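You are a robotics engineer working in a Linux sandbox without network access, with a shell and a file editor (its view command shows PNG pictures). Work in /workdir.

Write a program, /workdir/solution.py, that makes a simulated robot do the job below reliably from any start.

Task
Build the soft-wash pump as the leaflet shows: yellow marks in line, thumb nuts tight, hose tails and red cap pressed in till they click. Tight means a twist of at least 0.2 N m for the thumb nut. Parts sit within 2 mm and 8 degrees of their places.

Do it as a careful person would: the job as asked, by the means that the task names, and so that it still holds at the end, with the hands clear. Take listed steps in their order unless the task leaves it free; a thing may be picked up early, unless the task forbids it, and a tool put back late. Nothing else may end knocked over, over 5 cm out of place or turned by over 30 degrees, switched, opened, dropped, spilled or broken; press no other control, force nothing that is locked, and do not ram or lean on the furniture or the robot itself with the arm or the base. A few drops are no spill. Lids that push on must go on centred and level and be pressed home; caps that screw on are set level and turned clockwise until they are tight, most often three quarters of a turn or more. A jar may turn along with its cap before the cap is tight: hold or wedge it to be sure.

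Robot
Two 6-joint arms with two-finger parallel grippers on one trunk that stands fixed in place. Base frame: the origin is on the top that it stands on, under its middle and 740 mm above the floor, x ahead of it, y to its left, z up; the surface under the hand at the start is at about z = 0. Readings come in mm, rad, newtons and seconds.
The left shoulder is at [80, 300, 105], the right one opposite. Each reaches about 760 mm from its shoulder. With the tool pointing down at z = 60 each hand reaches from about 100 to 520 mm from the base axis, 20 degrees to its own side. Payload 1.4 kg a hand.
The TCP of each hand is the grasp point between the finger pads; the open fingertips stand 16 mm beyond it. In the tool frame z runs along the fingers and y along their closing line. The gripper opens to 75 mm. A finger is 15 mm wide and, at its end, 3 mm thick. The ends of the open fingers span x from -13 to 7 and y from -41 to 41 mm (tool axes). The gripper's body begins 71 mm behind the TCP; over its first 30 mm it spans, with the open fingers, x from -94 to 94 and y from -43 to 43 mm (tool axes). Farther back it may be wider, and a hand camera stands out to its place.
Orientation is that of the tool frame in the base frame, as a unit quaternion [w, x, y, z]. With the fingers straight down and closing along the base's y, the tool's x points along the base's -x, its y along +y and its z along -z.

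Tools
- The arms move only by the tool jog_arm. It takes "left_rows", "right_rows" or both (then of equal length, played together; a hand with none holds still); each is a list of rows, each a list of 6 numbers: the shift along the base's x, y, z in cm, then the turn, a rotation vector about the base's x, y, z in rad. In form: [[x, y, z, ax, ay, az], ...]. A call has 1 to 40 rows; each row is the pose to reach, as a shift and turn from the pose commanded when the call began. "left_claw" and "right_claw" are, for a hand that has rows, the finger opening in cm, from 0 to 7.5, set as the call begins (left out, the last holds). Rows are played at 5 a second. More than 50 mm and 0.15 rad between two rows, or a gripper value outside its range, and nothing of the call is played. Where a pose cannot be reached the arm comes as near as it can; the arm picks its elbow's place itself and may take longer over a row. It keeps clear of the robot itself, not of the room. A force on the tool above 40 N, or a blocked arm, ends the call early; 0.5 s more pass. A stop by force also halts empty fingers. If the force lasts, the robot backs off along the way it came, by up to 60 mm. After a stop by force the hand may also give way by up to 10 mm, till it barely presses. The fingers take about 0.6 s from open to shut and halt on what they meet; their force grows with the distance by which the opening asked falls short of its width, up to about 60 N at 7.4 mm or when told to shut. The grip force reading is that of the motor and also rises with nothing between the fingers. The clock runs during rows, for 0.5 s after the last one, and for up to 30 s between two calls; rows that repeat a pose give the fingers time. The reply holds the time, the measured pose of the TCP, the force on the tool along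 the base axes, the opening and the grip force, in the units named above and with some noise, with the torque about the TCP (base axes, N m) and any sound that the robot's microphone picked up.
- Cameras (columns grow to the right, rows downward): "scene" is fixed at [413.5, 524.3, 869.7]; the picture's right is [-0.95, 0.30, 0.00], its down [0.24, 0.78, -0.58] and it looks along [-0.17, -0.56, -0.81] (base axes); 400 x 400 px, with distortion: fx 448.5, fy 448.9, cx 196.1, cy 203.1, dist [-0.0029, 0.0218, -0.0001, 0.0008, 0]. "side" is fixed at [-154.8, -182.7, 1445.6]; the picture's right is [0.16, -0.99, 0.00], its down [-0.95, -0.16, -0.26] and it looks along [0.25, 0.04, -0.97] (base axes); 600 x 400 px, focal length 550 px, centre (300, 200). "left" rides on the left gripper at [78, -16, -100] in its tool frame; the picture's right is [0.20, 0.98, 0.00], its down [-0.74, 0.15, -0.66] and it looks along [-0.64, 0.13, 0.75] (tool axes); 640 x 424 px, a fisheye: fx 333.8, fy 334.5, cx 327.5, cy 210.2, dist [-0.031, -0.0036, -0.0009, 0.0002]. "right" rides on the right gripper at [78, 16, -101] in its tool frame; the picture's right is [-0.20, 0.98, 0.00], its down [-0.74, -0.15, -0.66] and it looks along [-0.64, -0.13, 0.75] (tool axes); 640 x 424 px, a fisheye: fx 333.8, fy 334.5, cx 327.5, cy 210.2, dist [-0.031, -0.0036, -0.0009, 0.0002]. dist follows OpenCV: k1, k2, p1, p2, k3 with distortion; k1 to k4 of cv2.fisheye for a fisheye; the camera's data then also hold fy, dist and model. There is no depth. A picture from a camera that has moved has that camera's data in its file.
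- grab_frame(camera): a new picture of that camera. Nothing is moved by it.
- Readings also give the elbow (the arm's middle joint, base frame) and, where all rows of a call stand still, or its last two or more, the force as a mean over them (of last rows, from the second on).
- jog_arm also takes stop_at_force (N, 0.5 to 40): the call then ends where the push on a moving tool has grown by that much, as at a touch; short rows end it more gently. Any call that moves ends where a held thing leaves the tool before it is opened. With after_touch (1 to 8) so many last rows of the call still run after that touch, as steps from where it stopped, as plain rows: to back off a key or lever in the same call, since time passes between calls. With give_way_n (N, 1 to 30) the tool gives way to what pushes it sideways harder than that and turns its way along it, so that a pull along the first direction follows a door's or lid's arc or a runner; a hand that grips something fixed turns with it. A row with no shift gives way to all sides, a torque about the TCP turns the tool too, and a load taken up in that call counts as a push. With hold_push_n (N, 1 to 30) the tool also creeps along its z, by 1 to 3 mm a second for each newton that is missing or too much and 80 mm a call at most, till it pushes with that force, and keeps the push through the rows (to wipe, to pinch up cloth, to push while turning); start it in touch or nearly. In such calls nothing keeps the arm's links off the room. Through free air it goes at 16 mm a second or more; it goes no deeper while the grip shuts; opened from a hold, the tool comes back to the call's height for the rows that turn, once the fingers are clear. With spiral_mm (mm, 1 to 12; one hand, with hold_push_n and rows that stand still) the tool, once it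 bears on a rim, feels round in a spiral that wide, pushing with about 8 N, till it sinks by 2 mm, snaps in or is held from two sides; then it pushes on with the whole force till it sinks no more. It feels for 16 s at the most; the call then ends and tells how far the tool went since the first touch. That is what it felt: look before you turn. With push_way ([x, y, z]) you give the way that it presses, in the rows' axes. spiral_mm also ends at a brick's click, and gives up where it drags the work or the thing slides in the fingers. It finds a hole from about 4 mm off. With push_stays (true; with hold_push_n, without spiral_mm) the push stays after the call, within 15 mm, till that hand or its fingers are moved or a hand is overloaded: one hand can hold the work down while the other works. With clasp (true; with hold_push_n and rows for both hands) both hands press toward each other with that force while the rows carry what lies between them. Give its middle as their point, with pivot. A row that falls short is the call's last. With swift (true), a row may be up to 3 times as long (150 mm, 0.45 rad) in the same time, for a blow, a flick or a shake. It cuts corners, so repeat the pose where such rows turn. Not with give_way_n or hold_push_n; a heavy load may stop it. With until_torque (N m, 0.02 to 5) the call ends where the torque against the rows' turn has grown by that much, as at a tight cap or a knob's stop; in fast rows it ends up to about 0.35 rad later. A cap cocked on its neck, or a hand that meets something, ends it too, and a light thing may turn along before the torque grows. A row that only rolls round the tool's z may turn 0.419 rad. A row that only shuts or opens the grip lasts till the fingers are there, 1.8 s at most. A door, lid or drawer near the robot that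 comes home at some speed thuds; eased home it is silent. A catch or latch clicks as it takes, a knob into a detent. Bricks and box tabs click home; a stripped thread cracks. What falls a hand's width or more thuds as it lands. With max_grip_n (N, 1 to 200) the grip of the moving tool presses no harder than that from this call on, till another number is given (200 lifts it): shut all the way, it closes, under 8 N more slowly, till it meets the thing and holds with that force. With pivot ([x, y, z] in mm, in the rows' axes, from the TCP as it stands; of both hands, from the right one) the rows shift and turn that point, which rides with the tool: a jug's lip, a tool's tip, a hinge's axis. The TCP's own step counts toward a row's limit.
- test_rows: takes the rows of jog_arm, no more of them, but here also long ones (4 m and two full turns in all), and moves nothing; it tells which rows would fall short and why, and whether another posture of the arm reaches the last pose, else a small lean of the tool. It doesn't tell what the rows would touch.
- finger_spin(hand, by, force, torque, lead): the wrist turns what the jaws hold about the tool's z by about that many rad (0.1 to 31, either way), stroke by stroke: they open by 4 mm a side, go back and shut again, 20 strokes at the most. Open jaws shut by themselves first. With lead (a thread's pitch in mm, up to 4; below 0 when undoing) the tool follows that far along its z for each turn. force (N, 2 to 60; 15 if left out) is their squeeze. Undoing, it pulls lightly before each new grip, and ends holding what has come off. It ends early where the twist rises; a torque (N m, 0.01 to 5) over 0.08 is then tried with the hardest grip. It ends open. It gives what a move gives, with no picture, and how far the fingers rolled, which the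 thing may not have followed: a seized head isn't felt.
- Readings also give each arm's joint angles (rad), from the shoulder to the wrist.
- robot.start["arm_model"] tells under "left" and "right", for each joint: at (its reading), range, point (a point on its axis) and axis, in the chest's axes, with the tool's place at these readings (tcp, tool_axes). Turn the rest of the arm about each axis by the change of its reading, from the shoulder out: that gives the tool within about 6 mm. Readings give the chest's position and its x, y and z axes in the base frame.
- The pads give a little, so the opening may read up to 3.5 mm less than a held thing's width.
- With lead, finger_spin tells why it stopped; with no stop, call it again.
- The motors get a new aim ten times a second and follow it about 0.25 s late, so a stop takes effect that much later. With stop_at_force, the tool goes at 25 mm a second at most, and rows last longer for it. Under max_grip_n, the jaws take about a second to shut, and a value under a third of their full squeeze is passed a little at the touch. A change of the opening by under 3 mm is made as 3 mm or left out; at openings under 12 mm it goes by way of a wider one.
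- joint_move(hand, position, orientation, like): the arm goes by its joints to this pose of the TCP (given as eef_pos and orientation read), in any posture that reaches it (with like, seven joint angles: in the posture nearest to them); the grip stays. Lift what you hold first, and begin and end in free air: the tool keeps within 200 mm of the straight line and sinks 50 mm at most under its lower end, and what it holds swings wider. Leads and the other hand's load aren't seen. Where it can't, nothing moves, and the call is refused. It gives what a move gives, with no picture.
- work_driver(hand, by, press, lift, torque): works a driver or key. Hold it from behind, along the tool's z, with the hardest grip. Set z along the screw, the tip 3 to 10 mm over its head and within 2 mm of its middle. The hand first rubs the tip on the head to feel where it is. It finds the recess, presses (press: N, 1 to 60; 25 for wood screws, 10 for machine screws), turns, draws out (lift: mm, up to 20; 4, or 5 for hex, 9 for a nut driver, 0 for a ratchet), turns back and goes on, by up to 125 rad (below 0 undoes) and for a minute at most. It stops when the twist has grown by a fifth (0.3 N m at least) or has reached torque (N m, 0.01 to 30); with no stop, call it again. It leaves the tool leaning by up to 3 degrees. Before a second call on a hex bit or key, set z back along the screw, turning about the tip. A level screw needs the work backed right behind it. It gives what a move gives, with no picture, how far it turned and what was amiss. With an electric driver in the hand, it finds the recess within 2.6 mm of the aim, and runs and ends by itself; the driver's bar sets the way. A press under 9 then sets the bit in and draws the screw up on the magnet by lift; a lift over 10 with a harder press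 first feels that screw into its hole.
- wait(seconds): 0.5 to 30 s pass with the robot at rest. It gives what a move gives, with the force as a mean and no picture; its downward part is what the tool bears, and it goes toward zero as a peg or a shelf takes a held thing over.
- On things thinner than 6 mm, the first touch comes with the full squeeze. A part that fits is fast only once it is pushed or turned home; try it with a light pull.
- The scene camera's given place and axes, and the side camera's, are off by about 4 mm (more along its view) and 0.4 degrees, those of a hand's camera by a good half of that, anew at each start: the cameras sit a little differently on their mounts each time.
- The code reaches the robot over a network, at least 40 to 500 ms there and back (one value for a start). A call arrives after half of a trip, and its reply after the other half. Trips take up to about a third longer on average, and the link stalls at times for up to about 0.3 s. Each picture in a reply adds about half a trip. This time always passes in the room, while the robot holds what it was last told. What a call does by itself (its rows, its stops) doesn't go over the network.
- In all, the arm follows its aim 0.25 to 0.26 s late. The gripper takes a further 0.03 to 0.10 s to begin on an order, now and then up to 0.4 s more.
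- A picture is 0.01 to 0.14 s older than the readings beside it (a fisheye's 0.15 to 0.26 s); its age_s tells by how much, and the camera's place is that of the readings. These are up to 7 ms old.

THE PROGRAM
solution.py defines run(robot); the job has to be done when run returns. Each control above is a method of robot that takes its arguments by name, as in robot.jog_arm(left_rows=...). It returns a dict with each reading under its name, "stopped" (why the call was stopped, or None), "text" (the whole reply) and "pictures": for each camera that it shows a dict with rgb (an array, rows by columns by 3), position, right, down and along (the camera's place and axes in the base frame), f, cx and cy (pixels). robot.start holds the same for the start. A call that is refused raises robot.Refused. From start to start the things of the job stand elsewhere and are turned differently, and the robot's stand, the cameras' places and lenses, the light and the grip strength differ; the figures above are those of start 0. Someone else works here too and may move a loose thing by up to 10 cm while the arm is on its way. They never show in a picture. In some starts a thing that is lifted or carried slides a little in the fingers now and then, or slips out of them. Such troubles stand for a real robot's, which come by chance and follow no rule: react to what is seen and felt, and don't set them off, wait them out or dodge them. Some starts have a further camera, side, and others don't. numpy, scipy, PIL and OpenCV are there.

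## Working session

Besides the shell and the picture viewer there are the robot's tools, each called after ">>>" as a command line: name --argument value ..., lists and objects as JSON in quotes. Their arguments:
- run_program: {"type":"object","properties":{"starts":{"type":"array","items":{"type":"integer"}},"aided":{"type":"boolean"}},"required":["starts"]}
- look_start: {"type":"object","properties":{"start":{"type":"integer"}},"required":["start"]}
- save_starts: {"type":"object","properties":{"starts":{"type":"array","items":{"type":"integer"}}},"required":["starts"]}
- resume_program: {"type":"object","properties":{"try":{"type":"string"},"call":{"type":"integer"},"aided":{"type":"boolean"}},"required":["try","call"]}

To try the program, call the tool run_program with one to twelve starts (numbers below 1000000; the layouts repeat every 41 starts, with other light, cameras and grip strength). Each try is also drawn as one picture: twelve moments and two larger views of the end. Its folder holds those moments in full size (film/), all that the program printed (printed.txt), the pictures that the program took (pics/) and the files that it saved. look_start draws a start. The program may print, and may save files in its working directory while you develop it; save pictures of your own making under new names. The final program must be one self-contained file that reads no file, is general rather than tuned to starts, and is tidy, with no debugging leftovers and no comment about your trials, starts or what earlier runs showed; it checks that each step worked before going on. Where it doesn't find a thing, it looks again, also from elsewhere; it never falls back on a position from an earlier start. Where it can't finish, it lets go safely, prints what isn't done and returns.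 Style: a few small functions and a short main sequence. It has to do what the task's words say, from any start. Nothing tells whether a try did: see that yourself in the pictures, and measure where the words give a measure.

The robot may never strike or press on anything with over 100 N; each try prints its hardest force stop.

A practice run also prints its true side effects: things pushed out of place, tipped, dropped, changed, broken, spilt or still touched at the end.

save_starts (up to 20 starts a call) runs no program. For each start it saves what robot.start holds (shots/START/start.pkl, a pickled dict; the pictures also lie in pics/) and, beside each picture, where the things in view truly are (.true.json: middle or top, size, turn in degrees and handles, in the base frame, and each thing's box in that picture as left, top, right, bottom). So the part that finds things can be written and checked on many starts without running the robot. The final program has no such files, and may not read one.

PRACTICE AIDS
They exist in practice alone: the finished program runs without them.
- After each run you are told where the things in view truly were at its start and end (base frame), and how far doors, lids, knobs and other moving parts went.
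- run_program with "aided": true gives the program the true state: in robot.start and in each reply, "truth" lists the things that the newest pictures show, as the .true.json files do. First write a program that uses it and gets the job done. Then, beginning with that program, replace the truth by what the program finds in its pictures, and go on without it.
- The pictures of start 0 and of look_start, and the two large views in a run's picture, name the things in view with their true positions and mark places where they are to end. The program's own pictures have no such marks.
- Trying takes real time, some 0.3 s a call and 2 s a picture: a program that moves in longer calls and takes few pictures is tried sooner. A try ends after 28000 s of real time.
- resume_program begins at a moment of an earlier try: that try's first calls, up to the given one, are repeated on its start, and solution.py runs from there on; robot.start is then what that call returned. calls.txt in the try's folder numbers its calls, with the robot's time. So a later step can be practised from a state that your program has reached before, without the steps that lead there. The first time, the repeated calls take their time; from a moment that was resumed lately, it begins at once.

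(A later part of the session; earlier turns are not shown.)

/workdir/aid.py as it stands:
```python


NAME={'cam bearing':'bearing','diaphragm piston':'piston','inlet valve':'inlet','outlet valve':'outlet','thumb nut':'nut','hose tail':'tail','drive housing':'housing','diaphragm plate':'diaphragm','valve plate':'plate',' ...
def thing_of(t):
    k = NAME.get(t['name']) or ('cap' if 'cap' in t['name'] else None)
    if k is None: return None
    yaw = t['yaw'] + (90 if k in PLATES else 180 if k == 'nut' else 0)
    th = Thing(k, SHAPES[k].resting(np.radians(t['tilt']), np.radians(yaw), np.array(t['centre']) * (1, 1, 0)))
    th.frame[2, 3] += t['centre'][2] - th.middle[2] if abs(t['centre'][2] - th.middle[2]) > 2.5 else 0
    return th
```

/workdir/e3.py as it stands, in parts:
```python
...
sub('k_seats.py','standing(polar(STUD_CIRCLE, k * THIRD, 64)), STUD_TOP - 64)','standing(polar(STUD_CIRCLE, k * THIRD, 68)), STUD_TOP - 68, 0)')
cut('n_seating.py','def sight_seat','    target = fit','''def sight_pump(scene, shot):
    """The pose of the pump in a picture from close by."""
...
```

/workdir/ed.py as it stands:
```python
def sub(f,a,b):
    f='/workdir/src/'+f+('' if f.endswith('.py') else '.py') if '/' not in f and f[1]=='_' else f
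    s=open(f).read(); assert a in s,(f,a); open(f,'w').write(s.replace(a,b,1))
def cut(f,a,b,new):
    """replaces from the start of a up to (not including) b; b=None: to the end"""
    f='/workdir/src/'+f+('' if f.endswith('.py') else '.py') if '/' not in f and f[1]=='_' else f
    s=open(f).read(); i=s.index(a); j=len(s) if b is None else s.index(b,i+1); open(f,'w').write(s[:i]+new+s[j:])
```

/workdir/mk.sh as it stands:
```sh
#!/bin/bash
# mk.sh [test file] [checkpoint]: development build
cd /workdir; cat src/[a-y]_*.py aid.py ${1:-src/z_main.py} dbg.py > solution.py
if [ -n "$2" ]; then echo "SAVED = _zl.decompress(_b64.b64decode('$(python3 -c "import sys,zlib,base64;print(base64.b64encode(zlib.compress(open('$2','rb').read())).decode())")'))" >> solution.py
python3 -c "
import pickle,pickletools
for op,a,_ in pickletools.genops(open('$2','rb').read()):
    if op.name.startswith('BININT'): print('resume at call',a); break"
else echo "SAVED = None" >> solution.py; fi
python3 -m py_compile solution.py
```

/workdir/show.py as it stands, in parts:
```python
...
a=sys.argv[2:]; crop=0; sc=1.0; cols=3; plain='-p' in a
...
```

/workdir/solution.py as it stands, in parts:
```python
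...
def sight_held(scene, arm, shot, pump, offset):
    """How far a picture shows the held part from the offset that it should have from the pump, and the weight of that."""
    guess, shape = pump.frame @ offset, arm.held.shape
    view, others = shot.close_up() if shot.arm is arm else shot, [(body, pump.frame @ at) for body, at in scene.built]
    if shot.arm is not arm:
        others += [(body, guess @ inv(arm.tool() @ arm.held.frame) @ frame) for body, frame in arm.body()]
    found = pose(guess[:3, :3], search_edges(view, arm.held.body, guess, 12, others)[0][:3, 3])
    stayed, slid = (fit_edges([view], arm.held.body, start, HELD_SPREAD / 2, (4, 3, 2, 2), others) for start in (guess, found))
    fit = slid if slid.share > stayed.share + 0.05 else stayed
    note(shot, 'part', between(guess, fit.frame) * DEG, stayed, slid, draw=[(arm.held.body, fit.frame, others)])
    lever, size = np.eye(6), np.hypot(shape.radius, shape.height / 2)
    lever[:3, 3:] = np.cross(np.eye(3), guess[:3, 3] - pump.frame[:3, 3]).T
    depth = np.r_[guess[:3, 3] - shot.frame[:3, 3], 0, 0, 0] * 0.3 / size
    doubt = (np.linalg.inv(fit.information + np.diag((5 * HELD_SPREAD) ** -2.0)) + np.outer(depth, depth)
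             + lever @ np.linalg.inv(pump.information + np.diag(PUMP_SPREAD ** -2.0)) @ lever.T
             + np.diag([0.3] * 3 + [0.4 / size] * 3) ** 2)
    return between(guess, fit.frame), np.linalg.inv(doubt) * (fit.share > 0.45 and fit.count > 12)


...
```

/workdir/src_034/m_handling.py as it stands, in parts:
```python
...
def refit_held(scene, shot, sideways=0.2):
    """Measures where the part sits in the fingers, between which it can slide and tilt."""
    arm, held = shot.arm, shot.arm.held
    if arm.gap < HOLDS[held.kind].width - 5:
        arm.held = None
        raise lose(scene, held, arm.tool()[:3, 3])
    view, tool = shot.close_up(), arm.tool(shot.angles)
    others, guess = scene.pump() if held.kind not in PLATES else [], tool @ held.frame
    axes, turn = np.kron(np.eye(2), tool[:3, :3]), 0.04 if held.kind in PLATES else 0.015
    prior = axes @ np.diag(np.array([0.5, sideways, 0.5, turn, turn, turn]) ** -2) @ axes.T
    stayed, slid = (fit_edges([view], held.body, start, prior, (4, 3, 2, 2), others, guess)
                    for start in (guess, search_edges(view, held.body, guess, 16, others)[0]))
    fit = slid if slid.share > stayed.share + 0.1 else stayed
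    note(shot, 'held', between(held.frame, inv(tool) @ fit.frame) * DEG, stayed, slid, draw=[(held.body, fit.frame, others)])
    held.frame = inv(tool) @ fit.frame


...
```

```bash
cd /workdir && cat ins.py | head -30; python3 ins.py 038 bearing,housing,diaphragm,piston,plate,inlet,outlet,cover,nut,cap,tail 6 | cut -c1-200 | head -70
```

```text
# ins.py RUN [kinds] [min pecks]: insertions in short
import sys,glob,re
kinds=sys.argv[2].split(',') if len(sys.argv)>2 and sys.argv[2]!='all' else None; least=int(sys.argv[3]) if len(sys.argv)>3 else 0
for d in sorted(glob.glob(f'/workdir/runs/{sys.argv[1]}*')):
    out=[];cur=None;pitch=None
    for l in open(d+'/notes.txt'):
        w=l.replace('[',' ').replace(']',' ').split()
        if len(w)<2: continue
        if w[1]=='cost': pitch=w[-1]
        if w[1]=='PLAN': cur=dict(k=w[2],h=w[3][0],c=w[0],p=pitch,s=[],n=0); out.append(cur)
        if cur is None: continue
        if w[1]=='peck': cur['s'].append('%.0f'%float(w[4])); cur['n']+=1
        if len(w)>2 and w[2]=='OFFSET': cur['s'].append('%s(%.0f %.0f %.0f)'%(w[1],*map(float,w[4:7])))
        if w[1]=='TROUBLE': cur['s'].append('TROUBLE '+' '.join(w[2:]))
        if len(w)>2 and w[2]=='SEATED': cur['s'].append('S'+max(w[4:8],key=lambda x:float(x.split('/')[1])))
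    for c in out:
        if (kinds is None or c['k'] in kinds) and c['n']>=least and c['n']: print(d[-3:],c['c'],c['k'],c['h'],'p',c['p'],' '.join(c['s']))
225 c451 inlet l p 0.62 #126(-1 -0 35) #127(1 -1 2) 0 -0 -0 -1 -1 #129(2 0 1) -6 #131(0 -1 -6) S-0.2/0.77
226 c370 inlet l p 0.62 #107(-1 -0 30) #108(-0 2 4) 0 -1 -0 -1 -1 #110(2 0 6) -0 -1 -6 #112(0 1 -5) S-0.1/0.87
227 c337 plate l p 0.50 #97(-2 1 -0) #98(-2 2 6) 1 1 1 1 1 #100(1 -0 6) 1 -9 #102(0 -1 -46) S0.0/0.90
228 c399 inlet l p 0.50 #111(-1 -1 34) #112(0 -0 4) 1 1 1 1 1 #114(2 2 2) -6 #116(1 -0 -6) S-0.2/0.77
228 c805 nut r p 1.25 #191(2 -5 6) #192(-1 2 2) -0 -1 -1 -1 -1 #194(0 2 2) 0 -1 -1 -4 #196(0 -0 -2) S-0.0/0.93 S0.0/0.86
229 c384 inlet r p 0.62 #108(2 2 35) #109(1 0 5) -1 -1 -1 -1 -1 #111(-0 1 5) -0 -1 -1 -1 -1 #113(0 0 8) -0 -1 -1 -1 -1 #115(0 -0 2) -1 -1 -1 -1 -1 #117(1 1 6) TROUBLE the inlet did not go in
229 c504 inlet r p 0.75 #133(0 -0 32) #134(-0 2 5) -0 -1 -1 -1 -1 #136(-1 1 5) -6 #138(-0 1 -6) S-0.1/0.82
233 c230 piston r p 0.62 #68(0 -0 52) #69(-0 1 0) -5 #71(3 3 -9) #73(2 0 11) -0 -1 -1 -1 -1 #75(-2 0 3) -7 #77(4 3 -9) #79(3 2 4) -7 #81(3 4 -9) #83(2 1 6) TROUBLE the piston did not go in
233 c1102 tail l p -1.00 #256(1 2 6) #257(-1 0 2) 2 2 0 0 1 #259(1 -0 6) 1 1 1 1 1 #261(-1 1 4) 1 1 0 0 1 #263(-0 -0 6) 1 0 -0 0 -2 #265(-1 0 6) TROUBLE the tail did not go in
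```

```bash
cd /workdir && grep -E "^c2[4-6][0-9] " runs/038_start233/notes.txt | grep -vE "stroke|miss" | sed -n 1,28p | cut -c1-170; python3 show.py 038_start233 69-72 77 78 -c 150 -s 2.5 -n 6 >/dev/null; cp v/a.png v/b.png;  python3 show.py 038_start229 109-114 -c 150 -s 2.5 -n 6 >/dev/null; python3 -c "
import cv2,numpy as np
L=[cv2.imread('v/%s.png'%k) for k in 'ba'];w=max(x.shape[1] for x in L)
cv2.imwrite('v/a.png',np.vstack([np.pad(x,((0,0),(0,w-x.shape[1]),(0,0))) for x in L]))"
```

```text
c243 #66 locate piston [-0.2  0.1  0.2  0.3 -0.3  1.3] sh 0.58/289
c244 gap 16.40 17.80 51.50
c246 #67 held [ 0.3 -0.2  0.2  0.  -0.4 -0. ] sh 0.49/69 sh 0.59/68
c246 best tool 1.77
c249 #68 held [ 0.1 -0.   0.1 -0.1  0.2  0. ] sh 0.41/69 sh 0.43/69
c249 #68 pump [-0.7 -0.1  0.8  0.2 -0.   0.5] sh 0.83/339
c249 #68 part [ 0.7 -0.3  0.   0.   0.  -0. ] sh 0.48/69 sh 0.47/70
c249 #68 OFFSET piston [ 0.4 -0.2 52.3] [-0.4  0.4 19.8] step [ 0.5 -0.4  0.2  0.   0.  -0. ] [5.8 5.3 5.4]
c250 CHECKPOINT hover4
c251 WATCH 127 [7.4 5.7 4.7]
c259 #69 pump [ 0.  -0.4  0.2  0.1  0.3 -0. ] sh 0.74/517
c259 #70 pump [-0.6 -0.5  0.9 -0.4  1.  -0.4] sh 0.84/501
c259 #69 part [ 0.  -0.1 -0.4 -0.1  0.1  0. ] sh 0.60/48 sh 0.39/56
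c259 #70 part [ 0.4  0.4 -0.4 -0.1  0.   0. ] sh 0.68/50 sh 0.68/50
c259 #69 OFFSET piston [-0.1  1.3  0.3] [ 0.  -0.2 20.1] step [ 0.3  0.2 -0.6 -0.1  0.   0. ] [ 0.2 -0.8 -0.4]
c260 peck [-1.2 -1.6 -5. ] 2.50 [-4.5 -4.3 -3.3]
c263 #71 pump [-0.5 -0.3  0.2  0.   0.2  0. ] sh 0.73/562
c263 #72 pump [-0.7 -0.4  0.8 -0.2  0.8 -0.4] sh 0.84/492
c263 #71 part [ 0.3 -0.5 -0.1  0.2 -0.1 -0. ] sh 0.61/33 sh 0.59/32
c263 #72 part [ 2.1  3.4 -2.8 -0.1 -0.1  0. ] sh 0.55/38 sh 0.60/43
c263 #71 OFFSET piston [ 2.8  3.1 -8.8] [-0.4 -0.  20.1] step [ 2.6  2.8 -1.9 -0.3 -0.1  0. ] [2.8 3.8 4.1]
c268 #73 pump [-1.6 -0.2 -0.   0.1  0.  -0. ] sh 0.77/505
c268 #74 pump [-1.  -0.6  1.2 -0.   0.5 -0.3] sh 0.84/515
c268 #73 part [ 0.5 -0.   0.3  0.  -0.   0. ] sh 0.67/69 sh 0.64/69
c268 #74 part [-2.3 -2.2  2.4 -0.  -0.1  0. ] sh 0.48/77 sh 0.61/61
c268 #73 OFFSET piston [ 1.7  0.4 10.7] [-0.2 -0.1 20.2] step [-2.2 -2.3  2.1  0.  -0.1 -0. ] [-2.5 -3.6 -2.1]
c269 peck [ 1.7  2.1 -0.5] 2.50 [-5.1 -5.3 -1.3]
```

View /workdir/v/a.png

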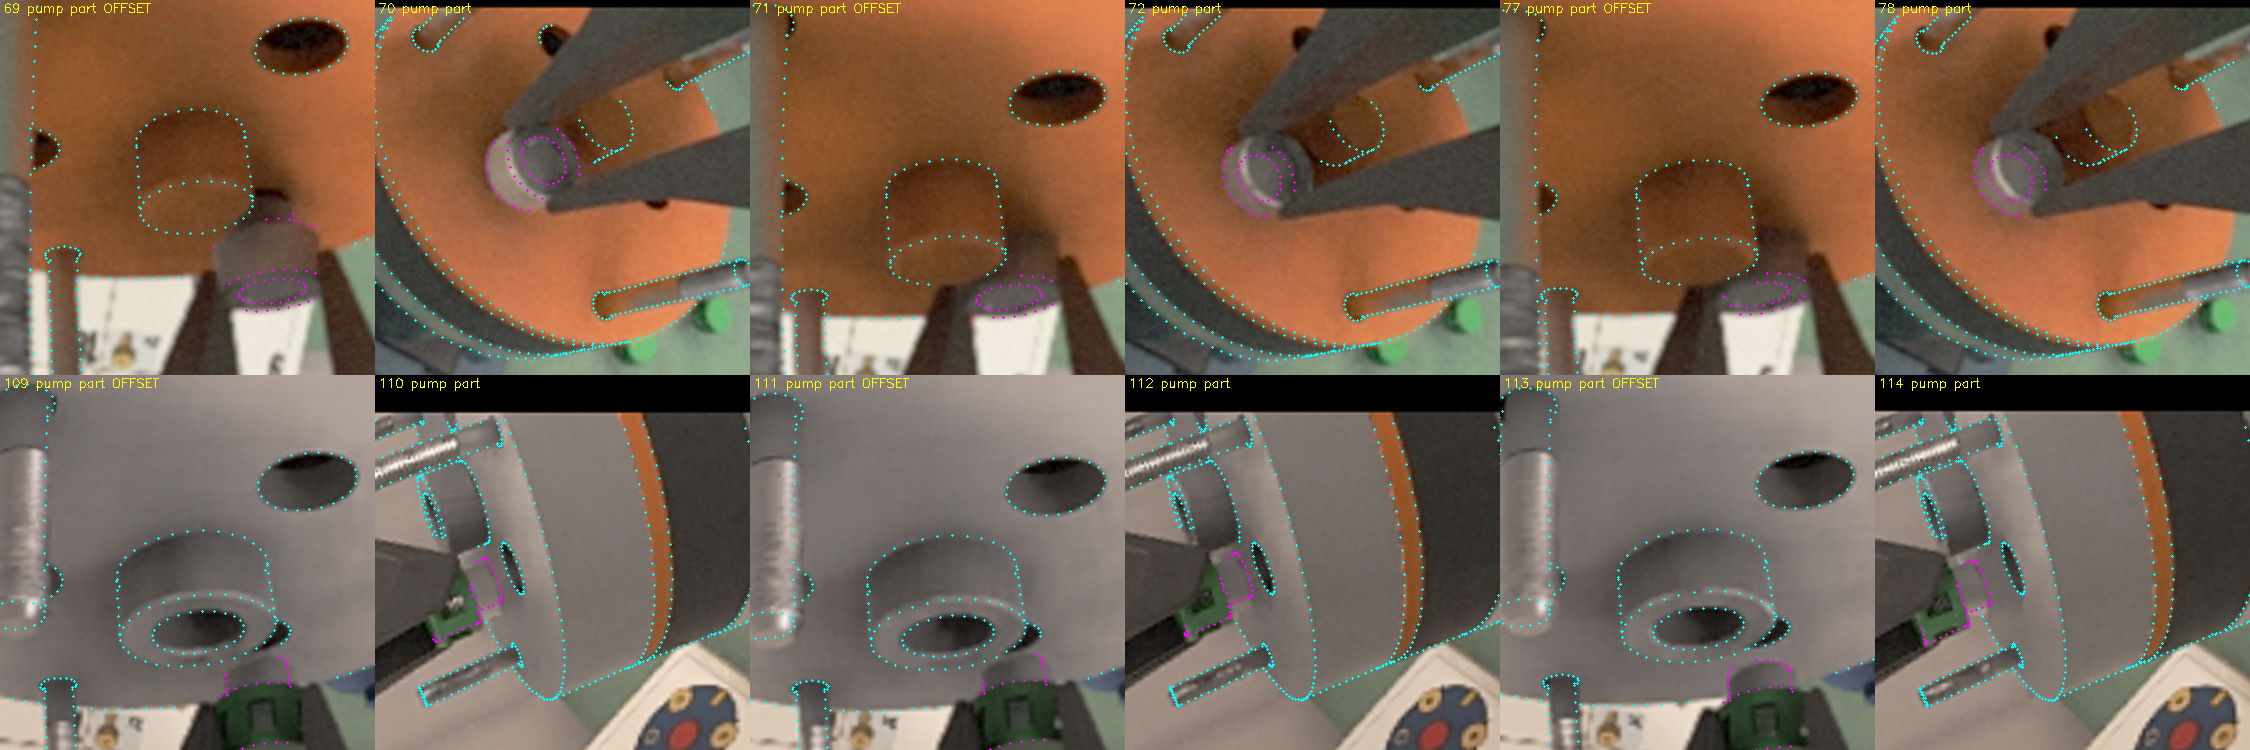

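```bash
cd /workdir && cat > rub.py <<'E'
# rub.py RUN: outcome of each rub_in, by kind
import sys,glob,collections,re
C=collections.defaultdict(collections.Counter)
for d in sorted(glob.glob(f'/workdir/runs/{sys.argv[1]}*')):
    k=None;p=[]
    for l in open(d+'/notes.txt'):
        w=l.replace('[',' ').replace(']',' ').split()
        if len(w)<2: continue
        if w[1]=='peck': p.append(float(w[4]))
        elif p and w[1]!='!':
            C[k][len(p) if p[-1]<(-1.1 if k=='nut' else -2.5) else 'x']+=1; p=[]
        if w[1]=='PLAN': k=w[2]
for k,c in C.items(): print(k,[c[i] for i in (1,2,3,4,5,'x')])
E
python3 rub.py 038; grep -E "^c(39[0-9]|4[0-3][0-9]) " runs/038_start229/notes.txt | grep -E "peck|OFFSET|best tool|miss|locate" | cut -c1-120 | head -42
```

```text
bearing [8, 1, 2, 0, 0, 0]
housing [11, 0, 0, 0, 0, 0]
diaphragm [10, 0, 1, 0, 0, 0]
piston [34, 1, 1, 0, 0, 1]
plate [9, 1, 1, 0, 0, 1]
inlet [27, 3, 1, 0, 0, 8]
outlet [8, 1, 0, 0, 0, 0]
cover [7, 1, 1, 0, 0, 0]
nut [21, 3, 1, 1, 1, 2]
cap [9, 0, 0, 0, 0, 0]
tail [9, 7, 1, 1, 0, 4]
c390 #104 locate inlet [-0.2 -0.1  0.8  0.1 -0.2 -0. ] sh 0.71/73
c393 #105 locate inlet [-0.3  1.7 -0.4  0.3 -0.2  0.1] sh 0.57/148
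c394 miss [-1.8 -0.3 -3.4 -0.   0.1  0.1]
c396 miss [ 1.   0.5  2.5  0.2 -0.  -0.1]
c398 miss [ 1.4  0.8  3.4  0.2 -0.4 -0.1]
c400 miss [ 1.3  0.7  2.9  0.2 -0.4 -0. ]
c402 #106 locate inlet [-1.1 -1.5  1.3 -0.2  0.4  0.5] sh 0.47/225
c405 best tool 3.53
c408 #108 OFFSET inlet [ 2.1  1.5 35.3] [-0.6  0.1 10.2] step [-0.  0. -0. -0.  0. -0.] [-1.9 -1.9 -2. ]
c417 #109 OFFSET inlet [0.9 0.4 5.4] [-0.3  0.1 10.4] step [ 0.5  0.3 -0.5 -0.3 -0.  -0. ] [1.9 1.6 0.6]
c418 peck [ 0.5  1.1 -0.9] 2.50 [0.  0.4 2.9]
c419 peck [ 1.1 -0.1 -1.4] 4 [-3.2 -2.2  2.2]
c420 peck [ 1.5 -0.3 -1.2] 4 [0.4 3.4 4.9]
c421 peck [ 2.  -0.3 -1.2] 4 [0.4 1.2 4.2]
c422 peck [ 2.1 -0.5 -1.4] 4 [-2.2 -0.6  2.2]
c427 #111 OFFSET inlet [-0.4  0.7  5.1] [-0.2  0.2 10.5] step [ 0.1 -0.1  0.  -0.3 -0.   0. ] [-1.3 -1.4 -1. ]
c428 peck [ 0.1  1.  -0.5] 2.50 [1.9 1.9 4.5]
c429 peck [ 1.7  0.2 -0.8] 4 [-1.7 -0.6  2.7]
c430 peck [ 2.2 -0.1 -1. ] 4 [-4.  -3.6  0.1]
c431 peck [ 1.8 -0.9 -0.6] 4 [-4.2 -3.7  0.3]
c432 peck [ 1.9 -0.6 -0.7] 4 [-2.2 -2.1  3.7]
c437 #113 OFFSET inlet [0.2 0.2 7.6] [ 0.  -0.1 10.4] step [ 0.5  0.4 -0.1 -0.1  0.  -0. ] [-3.2 -2.7 -2.6]
c438 peck [ 1.3  1.8 -0.5] 2.50 [-2.3 -2.2  0.9]
c439 peck [ 1.   2.  -0.9] 4 [-2.1 -4.   1.6]
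```

```bash
cd /workdir && python3 - <<'E'
from ed import *
sub('n_seating','slid.share > stayed.share + 0.05','slid.share > stayed.share + 0.1')
E
./mk.sh && python3 - <<'E'
import ast,builtins
src=open('/workdir/solution.py').read(); t=ast.parse(src)
defs=set(dir(builtins))
for n in ast.walk(t):
    if isinstance(n,(ast.FunctionDef,ast.ClassDef)): defs.add(n.name)
    if isinstance(n,ast.Name) and isinstance(n.ctx,ast.Store): defs.add(n.id)
    if isinstance(n,ast.arg): defs.add(n.arg)
    if isinstance(n,ast.alias): defs.add((n.asname or n.name).split('.')[0])
    if isinstance(n,ast.ExceptHandler) and n.name: defs.add(n.name)
print({n.id for n in ast.walk(t) if isinstance(n,ast.Name)}-defs)
E
```

```text
set()
```

>>> run_program --starts '[234,235,236,237,238,239,240,241,242,243,244,265]'

```text
start 234: the program ran to its end; ended at 2892 s after 1115 calls; force stops 0; side effects: none; picture: runs/039_start234/film.png
truly, at the start (base frame, mm): cam bearing middle [239.0, 368.0, 6.0], turned -107.0 degrees; drive housing middle [277.0, 273.0, 10.0], turned -90.0 degrees; diaphragm plate middle [281.0, 519.0, 8.0], turned 9.0 degrees; diaphragm piston middle [287.0, 401.0, 8.0], turned 116.0 degrees; inlet valve middle [357.0, -214.0, 8.0], turned 14.0 degrees; diaphragm piston middle [127.0, 92.0, 8.0], turned 40.0 degrees; inlet valve middle [467.0, -70.0, 8.0], turned 62.0 degrees; diaphragm piston middle [241.0, 112.0, 8.0], turned -158.0 degrees; inlet valve middle [185.0, 121.0, 8.0], turned 13.0 degrees; valve plate middle [420.0, 326.0, 15.0], turned -78.0 degrees; outlet valve middle [211.0, -41.0, 8.0], turned -57.0 degrees; pump cover middle [506.0, 472.0, 22.0], turned -13.0 degrees; thumb nut middle [156.0, -133.0, 13.0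], turned 28.0 degrees; thumb nut middle [220.0, 32.0, 13.0], turned -53.0 degrees; thumb nut middle [469.0, -116.0, 13.0], turned 86.0 degrees; hose tail middle [235.0, -266.0, 8.0], turned -104.0 degrees
truly, at the end (base frame, mm): drive housing middle [355.0, 136.0, 112.0], turned 149.0 degrees; diaphragm plate middle [354.0, 135.0, 130.0], turned -91.0 degrees; inlet valve middle [329.0, 136.0, 148.0], turned 45.0 degrees; diaphragm piston middle [367.0, 157.0, 127.0], turned 70.0 degrees; inlet valve middle [366.0, 114.0, 148.0], turned 63.0 degrees; diaphragm piston middle [366.0, 114.0, 127.0], turned -150.0 degrees; inlet valve middle [367.0, 157.0, 148.0], turned 71.0 degrees; valve plate middle [354.0, 135.0, 141.0], turned -91.0 degrees; outlet valve middle [354.0, 136.0, 158.0], turned -20.0 degrees; pump cover middle [354.0, 135.0, 168.0], turned -91.0 degrees; thumb nut middle [333.0, 98.0, 180.0], turned -120.0 degrees; thumb nut middle [398.0, 134.0, 180.0], turned 32.0 degrees; thumb nut middle [334.0, 173.0, 180.0], turned -169.0 degrees; hose tail middle [374.0, 167.0, 186.0], turned 114.0 degrees; hose tail middle [372.0, 103.0, 186.0], turned -113.0 degrees; pressure cap middle [354.0, 135.0, 194.0], turned 42.0 degrees
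Trying again: the housing is not where it was
Trying again: the nut was missed
The pump is built.

start 235: the program ran to its end; ended at 2914 s after 1182 calls; force stops 0; side effects: none; picture: runs/039_start235/film.png
truly, at the start (base frame, mm): cam bearing middle [214.0, -186.0, 6.0], turned -61.0 degrees; drive housing middle [208.0, 382.0, 10.0], turned -80.0 degrees; diaphragm plate middle [270.0, 527.0, 8.0], turned 174.0 degrees; diaphragm piston middle [518.0, -215.0, 8.0], turned -90.0 degrees; inlet valve middle [293.0, 268.0, 8.0], turned 106.0 degrees; inlet valve middle [487.0, 15.0, 8.0], turned 58.0 degrees; diaphragm piston middle [490.0, -138.0, 8.0], turned 67.0 degrees; inlet valve middle [269.0, 96.0, 8.0], turned -168.0 degrees; valve plate middle [376.0, 341.0, 15.0], turned -3.0 degrees; outlet valve middle [503.0, 156.0, 8.0], turned -108.0 degrees; pump cover middle [542.0, 513.0, 22.0], turned 62.0 degrees; thumb nut middle [328.0, 104.0, 13.0], turned 129.0 degrees; thumb nut middle [197.0, -30.0, 13.0], turned -32.0 degrees; thumb nut middle [466.0, 99.0, 13.0], turned 22.0 degrees; hose tail middle [444.0, 232.0, 8.0], turned 35.0 degrees; hose tail middle [431.0, -148.0, 8.0], turned 76.0 degrees
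truly, at the end (base frame, mm): drive housing middle [355.0, 186.0, 112.0], turned 150.0 degrees; diaphragm plate middle [355.0, 186.0, 130.0], turned 150.0 degrees; valve plate middle [354.0, 185.0, 141.0], turned 30.0 degrees; pump cover middle [354.0, 185.0, 168.0], turned -90.0 degrees; thumb nut middle [333.0, 222.0, 180.0], turned 95.0 degrees; thumb nut middle [333.0, 148.0, 180.0], turned 136.0 degrees; thumb nut middle [398.0, 185.0, 180.0], turned 38.0 degrees; hose tail middle [373.0, 217.0, 186.0], turned 120.0 degrees; hose tail middle [373.0, 153.0, 186.0], turned -73.0 degrees; pressure cap middle [354.0, 185.0, 194.0], turned -149.0 degrees; pump motor middle [355.0, 185.0, 90.0], turned -90.0 degrees
Trying again: the piston sits badly in the fingers
Trying again: the piston sits badly in the fingers
Trying again: the nut is not where it was
The pump is built.

start 236: the program ran to its end; ended at 2626 s after 1057 calls; force stops 0; side effects: none; picture: runs/039_start236/film.png
truly, at the start (base frame, mm): cam bearing middle [189.0, -42.0, 6.0], turned -164.0 degrees; drive housing middle [166.0, 135.0, 10.0], turned 118.0 degrees; diaphragm plate middle [230.0, 315.0, 8.0], turned -23.0 degrees; diaphragm piston middle [485.0, 52.0, 8.0], turned 5.0 degrees; inlet valve middle [268.0, 117.0, 8.0], turned -90.0 degrees; diaphragm piston middle [241.0, -268.0, 8.0], turned -171.0 degrees; inlet valve middle [486.0, -259.0, 8.0], turned 77.0 degrees; diaphragm piston middle [265.0, -118.0, 8.0], turned -50.0 degrees; inlet valve middle [117.0, -88.0, 8.0], turned 52.0 degrees; valve plate middle [395.0, 182.0, 15.0], turned -9.0 degrees; outlet valve middle [330.0, -102.0, 8.0], turned -171.0 degrees; pump cover middle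 [434.0, 332.0, 22.0], turned -115.0 degrees; thumb nut middle [237.0, -366.0, 13.0], turned -167.0 degrees; thumb nut middle [407.0, -359.0, 11.0], turned -92.0 degrees; thumb nut middle [465.0, -89.0, 13.0], turned 170.0 degrees; hose tail middle [363.0, -406.0, 8.0], turned -4.0 degrees
truly, at the end (base frame, mm): cam bearing middle [355.0, -15.0, 108.0], turned -163.0 degrees; drive housing middle [355.0, -14.0, 112.0], turned 29.0 degrees; diaphragm plate middle [355.0, -14.0, 130.0], turned -91.0 degrees; inlet valve middle [330.0, -13.0, 148.0], turned -123.0 degrees; diaphragm piston middle [368.0, 8.0, 127.0], turned -102.0 degrees; inlet valve middle [367.0, -35.0, 148.0], turned 152.0 degrees; diaphragm piston middle [368.0, -36.0, 127.0], turned -42.0 degrees; inlet valve middle [368.0, 8.0, 148.0], turned 28.0 degrees; valve plate middle [355.0, -14.0, 141.0], turned -91.0 degrees; pump cover middle [355.0, -14.0, 168.0], turned -91.0 degrees; thumb nut middle [334.0, 23.0, 180.0], turned 173.0 degrees; thumb nut middle [398.0, -16.0, 180.0], turned -8.0 degrees; thumb nut middle [333.0, -52.0, 180.0], turned 108.0 degrees; hose tail middle [374.0, 17.0, 186.0], turned 39.0 degrees; hose tail middle [373.0, -47.0, 186.0], turned -107.0 degrees; pressure cap middle [355.0, -14.0, 194.0], turned -109.0 degrees
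Trying again: the nut lies otherwise than was thought
The pump is built.

start 237: the program ran to its end; ended at 3737 s after 1610 calls; force stops 0; side effects: none; picture: runs/039_start237/film.png
truly, at the start (base frame, mm): cam bearing middle [245.0, -372.0, 6.0], turned 37.0 degrees; drive housing middle [153.0, -88.0, 10.0], turned 95.0 degrees; diaphragm plate middle [194.0, 327.0, 8.0], turned 177.0 degrees; diaphragm piston middle [142.0, -217.0, 8.0], turned 59.0 degrees; inlet valve middle [77.0, 49.0, 8.0], turned 159.0 degrees; diaphragm piston middle [382.0, 162.0, 8.0], turned 10.0 degrees; inlet valve middle [231.0, -315.0, 8.0], turned 33.0 degrees; diaphragm piston middle [489.0, -278.0, 8.0], turned 139.0 degrees; valve plate middle [291.0, 190.0, 15.0], turned -172.0 degrees; outlet valve middle [433.0, 143.0, 8.0], turned -15.0 degrees; pump cover middle [398.0, 393.0, 22.0], turned -10.0 degrees; thumb nut middle [360.0, -53.0, 13.0], turned 75.0 degrees; thumb nut middle [2.0, -127.0, 13.0], turned -89.0 degrees; thumb nut middle [420.0, -92.0, 13.0], turned 81.0 degrees; hose tail middle [276.0, -299.0, 8.0], turned -70.0 degrees; hose tail middle [432.0, -213.0, 8.0], turned 121.0 degrees
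truly, at the end (base frame, mm): cam bearing middle [305.0, 35.0, 108.0], turned 157.0 degrees; drive housing middle [304.0, 35.0, 112.0], turned 149.0 degrees; diaphragm plate middle [304.0, 35.0, 130.0], turned 149.0 degrees; diaphragm piston middle [317.0, 56.0, 127.0], turned -20.0 degrees; inlet valve middle [279.0, 36.0, 148.0], turned -112.0 degrees; diaphragm piston middle [316.0, 13.0, 127.0], turned -23.0 degrees; inlet valve middle [317.0, 56.0, 148.0], turned 119.0 degrees; diaphragm piston middle [279.0, 36.0, 127.0], turned 167.0 degrees; valve plate middle [304.0, 35.0, 141.0], turned 149.0 degrees; outlet valve middle [304.0, 35.0, 158.0], turned -36.0 degrees; pump cover middle [305.0, 34.0, 168.0], turned -91.0 degrees; thumb nut middle [284.0, 73.0, 180.0], turned -111.0 degrees; thumb nut middle [2.0, -127.0, 13.0], turned -89.0 degrees; thumb nut middle [348.0, 34.0, 180.0], turned -126.0 degrees; hose tail middle [276.0, -299.0, 8.0], turned -70.0 degrees; hose tail middle [432.0, -213.0, 8.0], turned 121.0 degrees
Trying again: no nut was found
Trying again: no nut was found
Trying again: no nut was found
Trying again: no nut was found
Trying again: no nut was found
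Stopped, as a step failed too often. Not done: nut, cap, tail, tail

start 238: the program ran to its end; ended at 2753 s after 1110 calls; force stops 0; side effects: none; picture: runs/039_start238/film.png
truly, at the start (base frame, mm): cam bearing middle [492.0, -21.0, 6.0], turned -89.0 degrees; drive housing middle [180.0, 151.0, 10.0], turned -77.0 degrees; diaphragm plate middle [257.0, 358.0, 8.0], turned -123.0 degrees; diaphragm piston middle [252.0, -39.0, 8.0], turned -65.0 degrees; inlet valve middle [438.0, -13.0, 8.0], turned -162.0 degrees; diaphragm piston middle [461.0, 118.0, 8.0], turned -65.0 degrees; inlet valve middle [246.0, -196.0, 8.0], turned -21.0 degrees; diaphragm piston middle [268.0, -272.0, 8.0], turned 162.0 degrees; inlet valve middle [323.0, -263.0, 8.0], turned -32.0 degrees; valve plate middle [428.0, 304.0, 15.0], turned -20.0 degrees; outlet valve middle [487.0, -89.0, 8.0], turned -68.0 degrees; pump cover middle [410.0, 494.0, 22.0], turned 77.0 degrees; thumb nut middle [547.0, -247.0, 13.0], turned -1.0 degrees; thumb nut middle [474.0, 182.0, 13.0], turned 179.0 degrees; thumb nut middle [159.0, -77.0, 13.0], turned 13.0 degrees; hose tail middle [221.0, -83.0, 8.0], turned 4.0 degrees
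truly, at the end (base frame, mm): cam bearing middle [355.0, 85.0, 108.0], turned -75.0 degrees; drive housing middle [355.0, 86.0, 112.0], turned -91.0 degrees; diaphragm plate middle [355.0, 86.0, 130.0], turned 149.0 degrees; diaphragm piston middle [367.0, 108.0, 127.0], turned -66.0 degrees; inlet valve middle [367.0, 108.0, 148.0], turned -178.0 degrees; diaphragm piston middle [330.0, 87.0, 127.0], turned -41.0 degrees; inlet valve middle [330.0, 87.0, 148.0], turned 22.0 degrees; diaphragm piston middle [366.0, 64.0, 127.0], turned -163.0 degrees; inlet valve middle [367.0, 64.0, 148.0], turned -5.0 degrees; valve plate middle [355.0, 86.0, 141.0], turned -91.0 degrees; outlet valve middle [354.0, 86.0, 158.0], turned -65.0 degrees; pump cover middle [355.0, 86.0, 168.0], turned -91.0 degrees; thumb nut middle [398.0, 84.0, 180.0], turned -132.0 degrees; thumb nut middle [334.0, 123.0, 180.0], turned 123.0 degrees; thumb nut middle [333.0, 48.0, 180.0], turned -131.0 degrees; hose tail middle [372.0, 53.0, 186.0], turned -67.0 degrees
The pump is built.

start 239: the program ran to its end; ended at 3219 s after 1128 calls; force stops 0; side effects: none; picture: runs/039_start239/film.png
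truly, at the start (base frame, mm): cam bearing middle [236.0, 162.0, 6.0], turned -162.0 degrees; drive housing middle [236.0, 265.0, 10.0], turned -83.0 degrees; diaphragm plate middle [318.0, 398.0, 8.0], turned 88.0 degrees; diaphragm piston middle [205.0, -108.0, 8.0], turned 168.0 degrees; inlet valve middle [479.0, -7.0, 8.0], turned 115.0 degrees; diaphragm piston middle [525.0, -170.0, 8.0], turned -155.0 degrees; inlet valve middle [248.0, -131.0, 8.0], turned -99.0 degrees; diaphragm piston middle [253.0, -204.0, 8.0], turned -25.0 degrees; inlet valve middle [146.0, -58.0, 8.0], turned -111.0 degrees; valve plate middle [407.0, 234.0, 15.0], turned -85.0 degrees; outlet valve middle [257.0, -41.0, 8.0], turned -141.0 degrees; pump cover middle [565.0, 435.0, 22.0], turned 118.0 degrees; thumb nut middle [474.0, -108.0, 13.0], turned 7.0 degrees; thumb nut middle [435.0, 140.0, 13.0], turned -107.0 degrees; thumb nut middle [459.0, 88.0, 13.0], turned -164.0 degrees; hose tail middle [496.0, 132.0, 8.0], turned -139.0 degrees
truly, at the end (base frame, mm): cam bearing middle [355.0, 85.0, 108.0], turned -176.0 degrees; drive housing middle [355.0, 86.0, 112.0], turned -91.0 degrees; diaphragm plate middle [355.0, 86.0, 130.0], turned 29.0 degrees; inlet valve middle [368.0, 108.0, 148.0], turned 135.0 degrees; diaphragm piston middle [330.0, 87.0, 127.0], turned -137.0 degrees; inlet valve middle [367.0, 64.0, 148.0], turned -72.0 degrees; valve plate middle [355.0, 86.0, 141.0], turned -91.0 degrees; outlet valve middle [355.0, 86.0, 158.0], turned -124.0 degrees; pump cover middle [355.0, 86.0, 168.0], turned -91.0 degrees; thumb nut middle [398.0, 84.0, 180.0], turned -131.0 degrees; thumb nut middle [334.0, 123.0, 180.0], turned 92.0 degrees; thumb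 nut middle [333.0, 48.0, 180.0], turned 159.0 degrees; hose tail middle [374.0, 117.0, 186.0], turned 36.0 degrees; hose tail middle [373.0, 53.0, 186.0], turned -66.0 degrees; pressure cap middle [355.0, 86.0, 194.0], turned 7.0 degrees
The pump is built.

start 240: the program ran to its end; ended at 2994 s after 1170 calls; force stops 0; side effects: none; picture: runs/039_start240/film.png
truly, at the start (base frame, mm): cam bearing middle [225.0, -12.0, 6.0], turned -66.0 degrees; drive housing middle [177.0, 128.0, 10.0], turned 7.0 degrees; diaphragm plate middle [326.0, 492.0, 8.0], turned 84.0 degrees; diaphragm piston middle [218.0, -116.0, 8.0], turned 23.0 degrees; inlet valve middle [170.0, 250.0, 8.0], turned -168.0 degrees; diaphragm piston middle [345.0, -241.0, 8.0], turned -76.0 degrees; inlet valve middle [268.0, 174.0, 8.0], turned 60.0 degrees; diaphragm piston middle [479.0, 45.0, 8.0], turned 120.0 degrees; inlet valve middle [466.0, -247.0, 8.0], turned -154.0 degrees; valve plate middle [312.0, 296.0, 15.0], turned -99.0 degrees; outlet valve middle [122.0, -42.0, 8.0], turned 120.0 degrees; pump cover middle [478.0, 508.0, 22.0], turned -128.0 degrees; thumb nut middle [547.0, -142.0, 13.0], turned 127.0 degrees; thumb nut middle [122.0, -184.0, 13.0], turned -61.0 degrees; thumb nut middle [461.0, -19.0, 13.0], turned -128.0 degrees; hose tail middle [256.0, -197.0, 8.0], turned -90.0 degrees
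truly, at the end (base frame, mm): cam bearing middle [355.0, 135.0, 108.0], turned -67.0 degrees; drive housing middle [355.0, 136.0, 112.0], turned 29.0 degrees; diaphragm plate middle [355.0, 136.0, 130.0], turned 29.0 degrees; diaphragm piston middle [368.0, 158.0, 127.0], turned 64.0 degrees; inlet valve middle [330.0, 137.0, 148.0], turned -148.0 degrees; inlet valve middle [366.0, 114.0, 148.0], turned 31.0 degrees; diaphragm piston middle [330.0, 137.0, 127.0], turned 98.0 degrees; inlet valve middle [368.0, 158.0, 148.0], turned -106.0 degrees; valve plate middle [355.0, 136.0, 141.0], turned -91.0 degrees; outlet valve middle [355.0, 136.0, 158.0], turned -159.0 degrees; pump cover middle [355.0, 136.0, 168.0], turned -91.0 degrees; thumb nut middle [334.0, 173.0, 180.0], turned 160.0 degrees; thumb nut middle [333.0, 98.0, 180.0], turned 165.0 degrees; thumb nut middle [398.0, 134.0, 180.0], turned 118.0 degrees; hose tail middle [372.0, 103.0, 186.0], turned -134.0 degrees; hose tail middle [318.0, 27.0, 8.0], turned -7.0 degrees
Trying again: the inlet did not go in
Trying again: the tail is not where it was
Trying again: the tail is not where it was
Trying again: the tail is not where it was
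Trying again: the tail is not where it was
Trying again: the tail is not where it was
Stopped, as a step failed too often. Not done: tail

start 241: the program ran to its end; ended at 102 s after 62 calls; force stops 0; side effects: none; picture: runs/039_start241/film.png
truly, at the start (base frame, mm): cam bearing middle [87.0, -20.0, 6.0], turned 16.0 degrees; drive housing middle [187.0, 580.0, 10.0], turned -103.0 degrees; diaphragm plate middle [130.0, 159.0, 8.0], turned 173.0 degrees; diaphragm piston middle [400.0, 125.0, 8.0], turned 131.0 degrees; inlet valve middle [213.0, 46.0, 8.0], turned -59.0 degrees; diaphragm piston middle [136.0, 45.0, 8.0], turned 6.0 degrees; inlet valve middle [198.0, -73.0, 8.0], turned 134.0 degrees; diaphragm piston middle [301.0, 104.0, 8.0], turned -81.0 degrees; inlet valve middle [471.0, -55.0, 8.0], turned 18.0 degrees; valve plate middle [325.0, 343.0, 15.0], turned -94.0 degrees; outlet valve middle [413.0, -81.0, 8.0], turned 1.0 degrees; pump cover middle [412.0, 533.0, 22.0], turned 7.0 degrees; thumb nut middle [222.0, -165.0, 13.0], turned 21.0 degrees; thumb nut middle [287.0, -213.0, 13.0], turned 24.0 degrees; thumb nut middle [38.0, 100.0, 13.0], turned -110.0 degrees; hose tail middle [423.0, 196.0, 8.0], turned 138.0 degrees
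truly, at the end (base frame, mm): cam bearing middle [87.0, -20.0, 6.0], turned 16.0 degrees; drive housing middle [187.0, 580.0, 10.0], turned -103.0 degrees; diaphragm plate middle [130.0, 159.0, 8.0], turned 173.0 degrees; diaphragm piston middle [400.0, 125.0, 8.0], turned 131.0 degrees; inlet valve middle [213.0, 46.0, 8.0], turned -59.0 degrees; diaphragm piston middle [136.0, 45.0, 8.0], turned 6.0 degrees; inlet valve middle [198.0, -73.0, 8.0], turned 134.0 degrees; diaphragm piston middle [301.0, 104.0, 8.0], turned -81.0 degrees; inlet valve middle [471.0, -55.0, 8.0], turned 18.0 degrees; valve plate middle [325.0, 343.0, 15.0], turned -94.0 degrees; outlet valve middle [413.0, -81.0, 8.0], turned 1.0 degrees; pump cover middle [412.0, 533.0, 22.0], turned 7.0 degrees; thumb nut middle [222.0, -165.0, 13.0], turned 21.0 degrees; thumb nut middle [287.0, -213.0, 13.0], turned 24.0 degrees; thumb nut middle [38.0, 100.0, 13.0], turned -110.0 degrees; hose tail middle [423.0, 196.0, 8.0], turned 138.0 degrees
Trying again: the left camera did not see the motor well
Trying again: the left camera did not see the motor well
Trying again: the left camera did not see the motor well
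Trying again: the left camera did not see the motor well
Trying again: the left camera did not see the motor well
Stopped, as a step failed too often. Not done: bearing, housing, diaphragm, piston, piston, piston, plate, inlet, inlet, inlet, outlet, cover, nut, nut, nut, cap, tail, tail

start 242: the program ran to its end; ended at 2703 s after 1168 calls; force stops 0; side effects: none; picture: runs/039_start242/film.png
truly, at the start (base frame, mm): drive housing middle [283.0, 358.0, 10.0], turned -114.0 degrees; diaphragm plate middle [363.0, 511.0, 8.0], turned 113.0 degrees; diaphragm piston middle [459.0, 179.0, 8.0], turned -41.0 degrees; inlet valve middle [300.0, -178.0, 8.0], turned 43.0 degrees; diaphragm piston middle [151.0, 345.0, 8.0], turned -64.0 degrees; inlet valve middle [241.0, 255.0, 8.0], turned -28.0 degrees; diaphragm piston middle [214.0, 8.0, 8.0], turned 13.0 degrees; inlet valve middle [208.0, 54.0, 8.0], turned -22.0 degrees; valve plate middle [443.0, 346.0, 15.0], turned -4.0 degrees; pump cover middle [608.0, 485.0, 22.0], turned 175.0 degrees; thumb nut middle [387.0, -183.0, 13.0], turned -16.0 degrees; thumb nut middle [141.0, -41.0, 13.0], turned -168.0 degrees; thumb nut middle [491.0, -55.0, 13.0], turned -131.0 degrees; hose tail middle [477.0, 225.0, 8.0], turned -27.0 degrees; hose tail middle [249.0, 195.0, 8.0], turned 38.0 degrees; pressure cap middle [480.0, 101.0, 12.0], turned -171.0 degrees
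truly, at the end (base frame, mm): drive housing middle [354.0, 185.0, 112.0], turned 149.0 degrees; diaphragm plate middle [354.0, 185.0, 130.0], turned 29.0 degrees; valve plate middle [354.0, 185.0, 141.0], turned 29.0 degrees; pump cover middle [355.0, 186.0, 168.0], turned -91.0 degrees; thumb nut middle [398.0, 184.0, 180.0], turned 19.0 degrees; thumb nut middle [333.0, 148.0, 180.0], turned 83.0 degrees; thumb nut middle [334.0, 223.0, 180.0], turned 170.0 degrees; hose tail middle [374.0, 217.0, 186.0], turned 54.0 degrees; hose tail middle [373.0, 153.0, 186.0], turned -127.0 degrees; pressure cap middle [355.0, 186.0, 194.0], turned 173.0 degrees; pump motor middle [355.0, 185.0, 90.0], turned -91.0 degrees
The pump is built.

start 243: the program ran to its end; ended at 3091 s after 1250 calls; force stops 2, the hardest at 41 N; side effects: sw motor tipped; picture: runs/039_start243/film.png
truly, at the start (base frame, mm): cam bearing middle [157.0, 222.0, 6.0], turned -89.0 degrees; drive housing middle [276.0, 244.0, 10.0], turned -88.0 degrees; diaphragm plate middle [338.0, 465.0, 8.0], turned -99.0 degrees; diaphragm piston middle [474.0, 162.0, 8.0], turned 72.0 degrees; inlet valve middle [497.0, -131.0, 8.0], turned 1.0 degrees; diaphragm piston middle [490.0, -8.0, 8.0], turned -168.0 degrees; inlet valve middle [175.0, 72.0, 8.0], turned 169.0 degrees; diaphragm piston middle [192.0, -14.0, 8.0], turned -105.0 degrees; inlet valve middle [128.0, 62.0, 8.0], turned -56.0 degrees; valve plate middle [410.0, 249.0, 15.0], turned -95.0 degrees; outlet valve middle [206.0, -194.0, 8.0], turned 109.0 degrees; pump cover middle [485.0, 407.0, 22.0], turned 3.0 degrees; thumb nut middle [301.0, -279.0, 13.0], turned -32.0 degrees; thumb nut middle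 [482.0, -90.0, 13.0], turned -178.0 degrees; thumb nut middle [447.0, 45.0, 13.0], turned -72.0 degrees; hose tail middle [177.0, 120.0, 8.0], turned 20.0 degrees
truly, at the end (base frame, mm): cam bearing middle [341.0, 219.0, 56.0], turned -14.0 degrees; drive housing middle [340.0, 217.0, 55.0], turned 165.0 degrees; diaphragm plate middle [345.0, 234.0, 55.0], turned 167.0 degrees; diaphragm piston middle [348.0, 234.0, 79.0], turned -15.0 degrees; inlet valve middle [327.0, 258.0, 45.0], turned 165.0 degrees; diaphragm piston middle [364.0, 229.0, 39.0], turned 162.0 degrees; inlet valve middle [353.0, 252.0, 79.0], turned -12.0 degrees; valve plate middle [348.0, 245.0, 55.0], turned 165.0 degrees; outlet valve middle [352.0, 263.0, 53.0], turned 170.0 degrees; pump cover middle [353.0, 271.0, 55.0], turned 165.0 degrees; thumb nut middle [351.0, 284.0, 13.0], turned 167.0 degrees; thumb nut middle [324.0, 291.0, 82.0], turned -16.0 degrees; thumb nut middle [395.0, 273.0, 72.0], turned -13.0 degrees; hose tail middle [362.0, 288.0, 92.0], turned 166.0 degrees; hose tail middle [431.0, 128.0, 10.0], turned -92.0 degrees; pressure cap middle [359.0, 298.0, 55.0], turned 166.0 degrees
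Trying again: the inlet is not where it was
Trying again: the tail was missed
Trying again: the tail was missed
Trying again: the tail lies otherwise than was thought
Trying again: the tail is not where it was
Trying again: the tail was missed
Stopped, as a step failed too often. Not done: tail

start 244: the program ran to its end; ended at 1397 s after 564 calls; force stops 0; side effects: none; picture: runs/039_start244/film.png
truly, at the start (base frame, mm): cam bearing middle [477.0, 136.0, 6.0], turned 112.0 degrees; drive housing middle [199.0, 248.0, 10.0], turned -178.0 degrees; diaphragm plate middle [215.0, 468.0, 8.0], turned -32.0 degrees; diaphragm piston middle [460.0, 194.0, 8.0], turned 77.0 degrees; inlet valve middle [312.0, 95.0, 8.0], turned 75.0 degrees; diaphragm piston middle [280.0, 318.0, 8.0], turned 120.0 degrees; inlet valve middle [612.0, -80.0, 8.0], turned -102.0 degrees; diaphragm piston middle [223.0, -201.0, 8.0], turned 14.0 degrees; inlet valve middle [487.0, -42.0, 8.0], turned -75.0 degrees; valve plate middle [432.0, 367.0, 15.0], turned -41.0 degrees; outlet valve middle [465.0, 8.0, 8.0], turned -169.0 degrees; pump cover middle [481.0, 536.0, 22.0], turned 9.0 degrees; thumb nut middle [226.0, -136.0, 13.0], turned -108.0 degrees; thumb nut middle [253.0, 103.0, 13.0], turned 76.0 degrees; thumb nut middle [151.0, 72.0, 13.0], turned -129.0 degrees; hose tail middle [201.0, 3.0, 8.0], turned -16.0 degrees
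truly, at the end (base frame, mm): cam bearing middle [355.0, 185.0, 108.0], turned 139.0 degrees; drive housing middle [355.0, 185.0, 112.0], turned 150.0 degrees; diaphragm plate middle [354.0, 185.0, 130.0], turned -90.0 degrees; diaphragm piston middle [330.0, 185.0, 127.0], turned 135.0 degrees; inlet valve middle [368.0, 207.0, 148.0], turned 135.0 degrees; diaphragm piston middle [367.0, 163.0, 127.0], turned 80.0 degrees; inlet valve middle [638.0, -55.0, 8.0], turned -57.0 degrees; diaphragm piston middle [367.0, 207.0, 127.0], turned 76.0 degrees; inlet valve middle [367.0, 163.0, 148.0], turned -66.0 degrees; valve plate middle [355.0, 185.0, 141.0], turned -90.0 degrees; outlet valve middle [465.0, 8.0, 8.0], turned -169.0 degrees; pump cover middle [481.0, 536.0, 22.0], turned 9.0 degrees; thumb nut middle [226.0, -136.0, 13.0], turned -108.0 degrees; thumb nut middle [253.0, 103.0, 13.0], turned 76.0 degrees; thumb nut middle [151.0, 72.0, 13.0], turned -129.0 degrees; hose tail middle [201.0, 3.0, 8.0], turned -16.0 degrees
Trying again: the inlet was missed
Trying again: the inlet is not where it was
Trying again: the inlet is not where it was
Trying again: the inlet is not where it was
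Trying again: the inlet is not where it was
Stopped, as a step failed too often. Not done: inlet, outlet, cover, nut, nut, nut, cap, tail, tail

start 265: the program ran to its end; ended at 2939 s after 1241 calls; force stops 0; side effects: none; picture: runs/039_start265/film.png
truly, at the start (base frame, mm): cam bearing middle [375.0, -7.0, 6.0], turned -116.0 degrees; drive housing middle [231.0, 92.0, 10.0], turned -1.0 degrees; diaphragm plate middle [282.0, 412.0, 8.0], turned -8.0 degrees; diaphragm piston middle [114.0, 106.0, 8.0], turned -82.0 degrees; inlet valve middle [315.0, 8.0, 8.0], turned 79.0 degrees; diaphragm piston middle [278.0, 244.0, 8.0], turned 107.0 degrees; inlet valve middle [293.0, -9.0, 8.0], turned -170.0 degrees; diaphragm piston middle [207.0, -190.0, 8.0], turned -151.0 degrees; inlet valve middle [482.0, 24.0, 8.0], turned -47.0 degrees; valve plate middle [432.0, 232.0, 15.0], turned 151.0 degrees; outlet valve middle [165.0, -209.0, 8.0], turned 15.0 degrees; pump cover middle [441.0, 417.0, 22.0], turned 166.0 degrees; thumb nut middle [307.0, -297.0, 13.0], turned 109.0 degrees; thumb nut middle [101.0, -101.0, 13.0], turned 119.0 degrees; thumb nut middle [472.0, 114.0, 13.0], turned -95.0 degrees; hose tail middle [467.0, -21.0, 8.0], turned -175.0 degrees
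truly, at the end (base frame, mm): drive housing middle [355.0, 86.0, 112.0], turned 29.0 degrees; diaphragm plate middle [355.0, 86.0, 130.0], turned -91.0 degrees; diaphragm piston middle [368.0, 108.0, 127.0], turned -65.0 degrees; diaphragm piston middle [330.0, 87.0, 127.0], turned 84.0 degrees; inlet valve middle [330.0, 87.0, 148.0], turned 47.0 degrees; valve plate middle [355.0, 86.0, 141.0], turned 149.0 degrees; outlet valve middle [355.0, 86.0, 158.0], turned 56.0 degrees; pump cover middle [355.0, 86.0, 168.0], turned -91.0 degrees; thumb nut middle [333.0, 48.0, 180.0], turned 165.0 degrees; thumb nut middle [398.0, 84.0, 180.0], turned 173.0 degrees; thumb nut middle [334.0, 123.0, 180.0], turned 100.0 degrees; hose tail middle [374.0, 117.0, 186.0], turned 102.0 degrees; hose tail middle [373.0, 53.0, 186.0], turned -72.0 degrees; pressure cap middle [355.0, 86.0, 194.0], turned 74.0 degrees
The pump is built.
```

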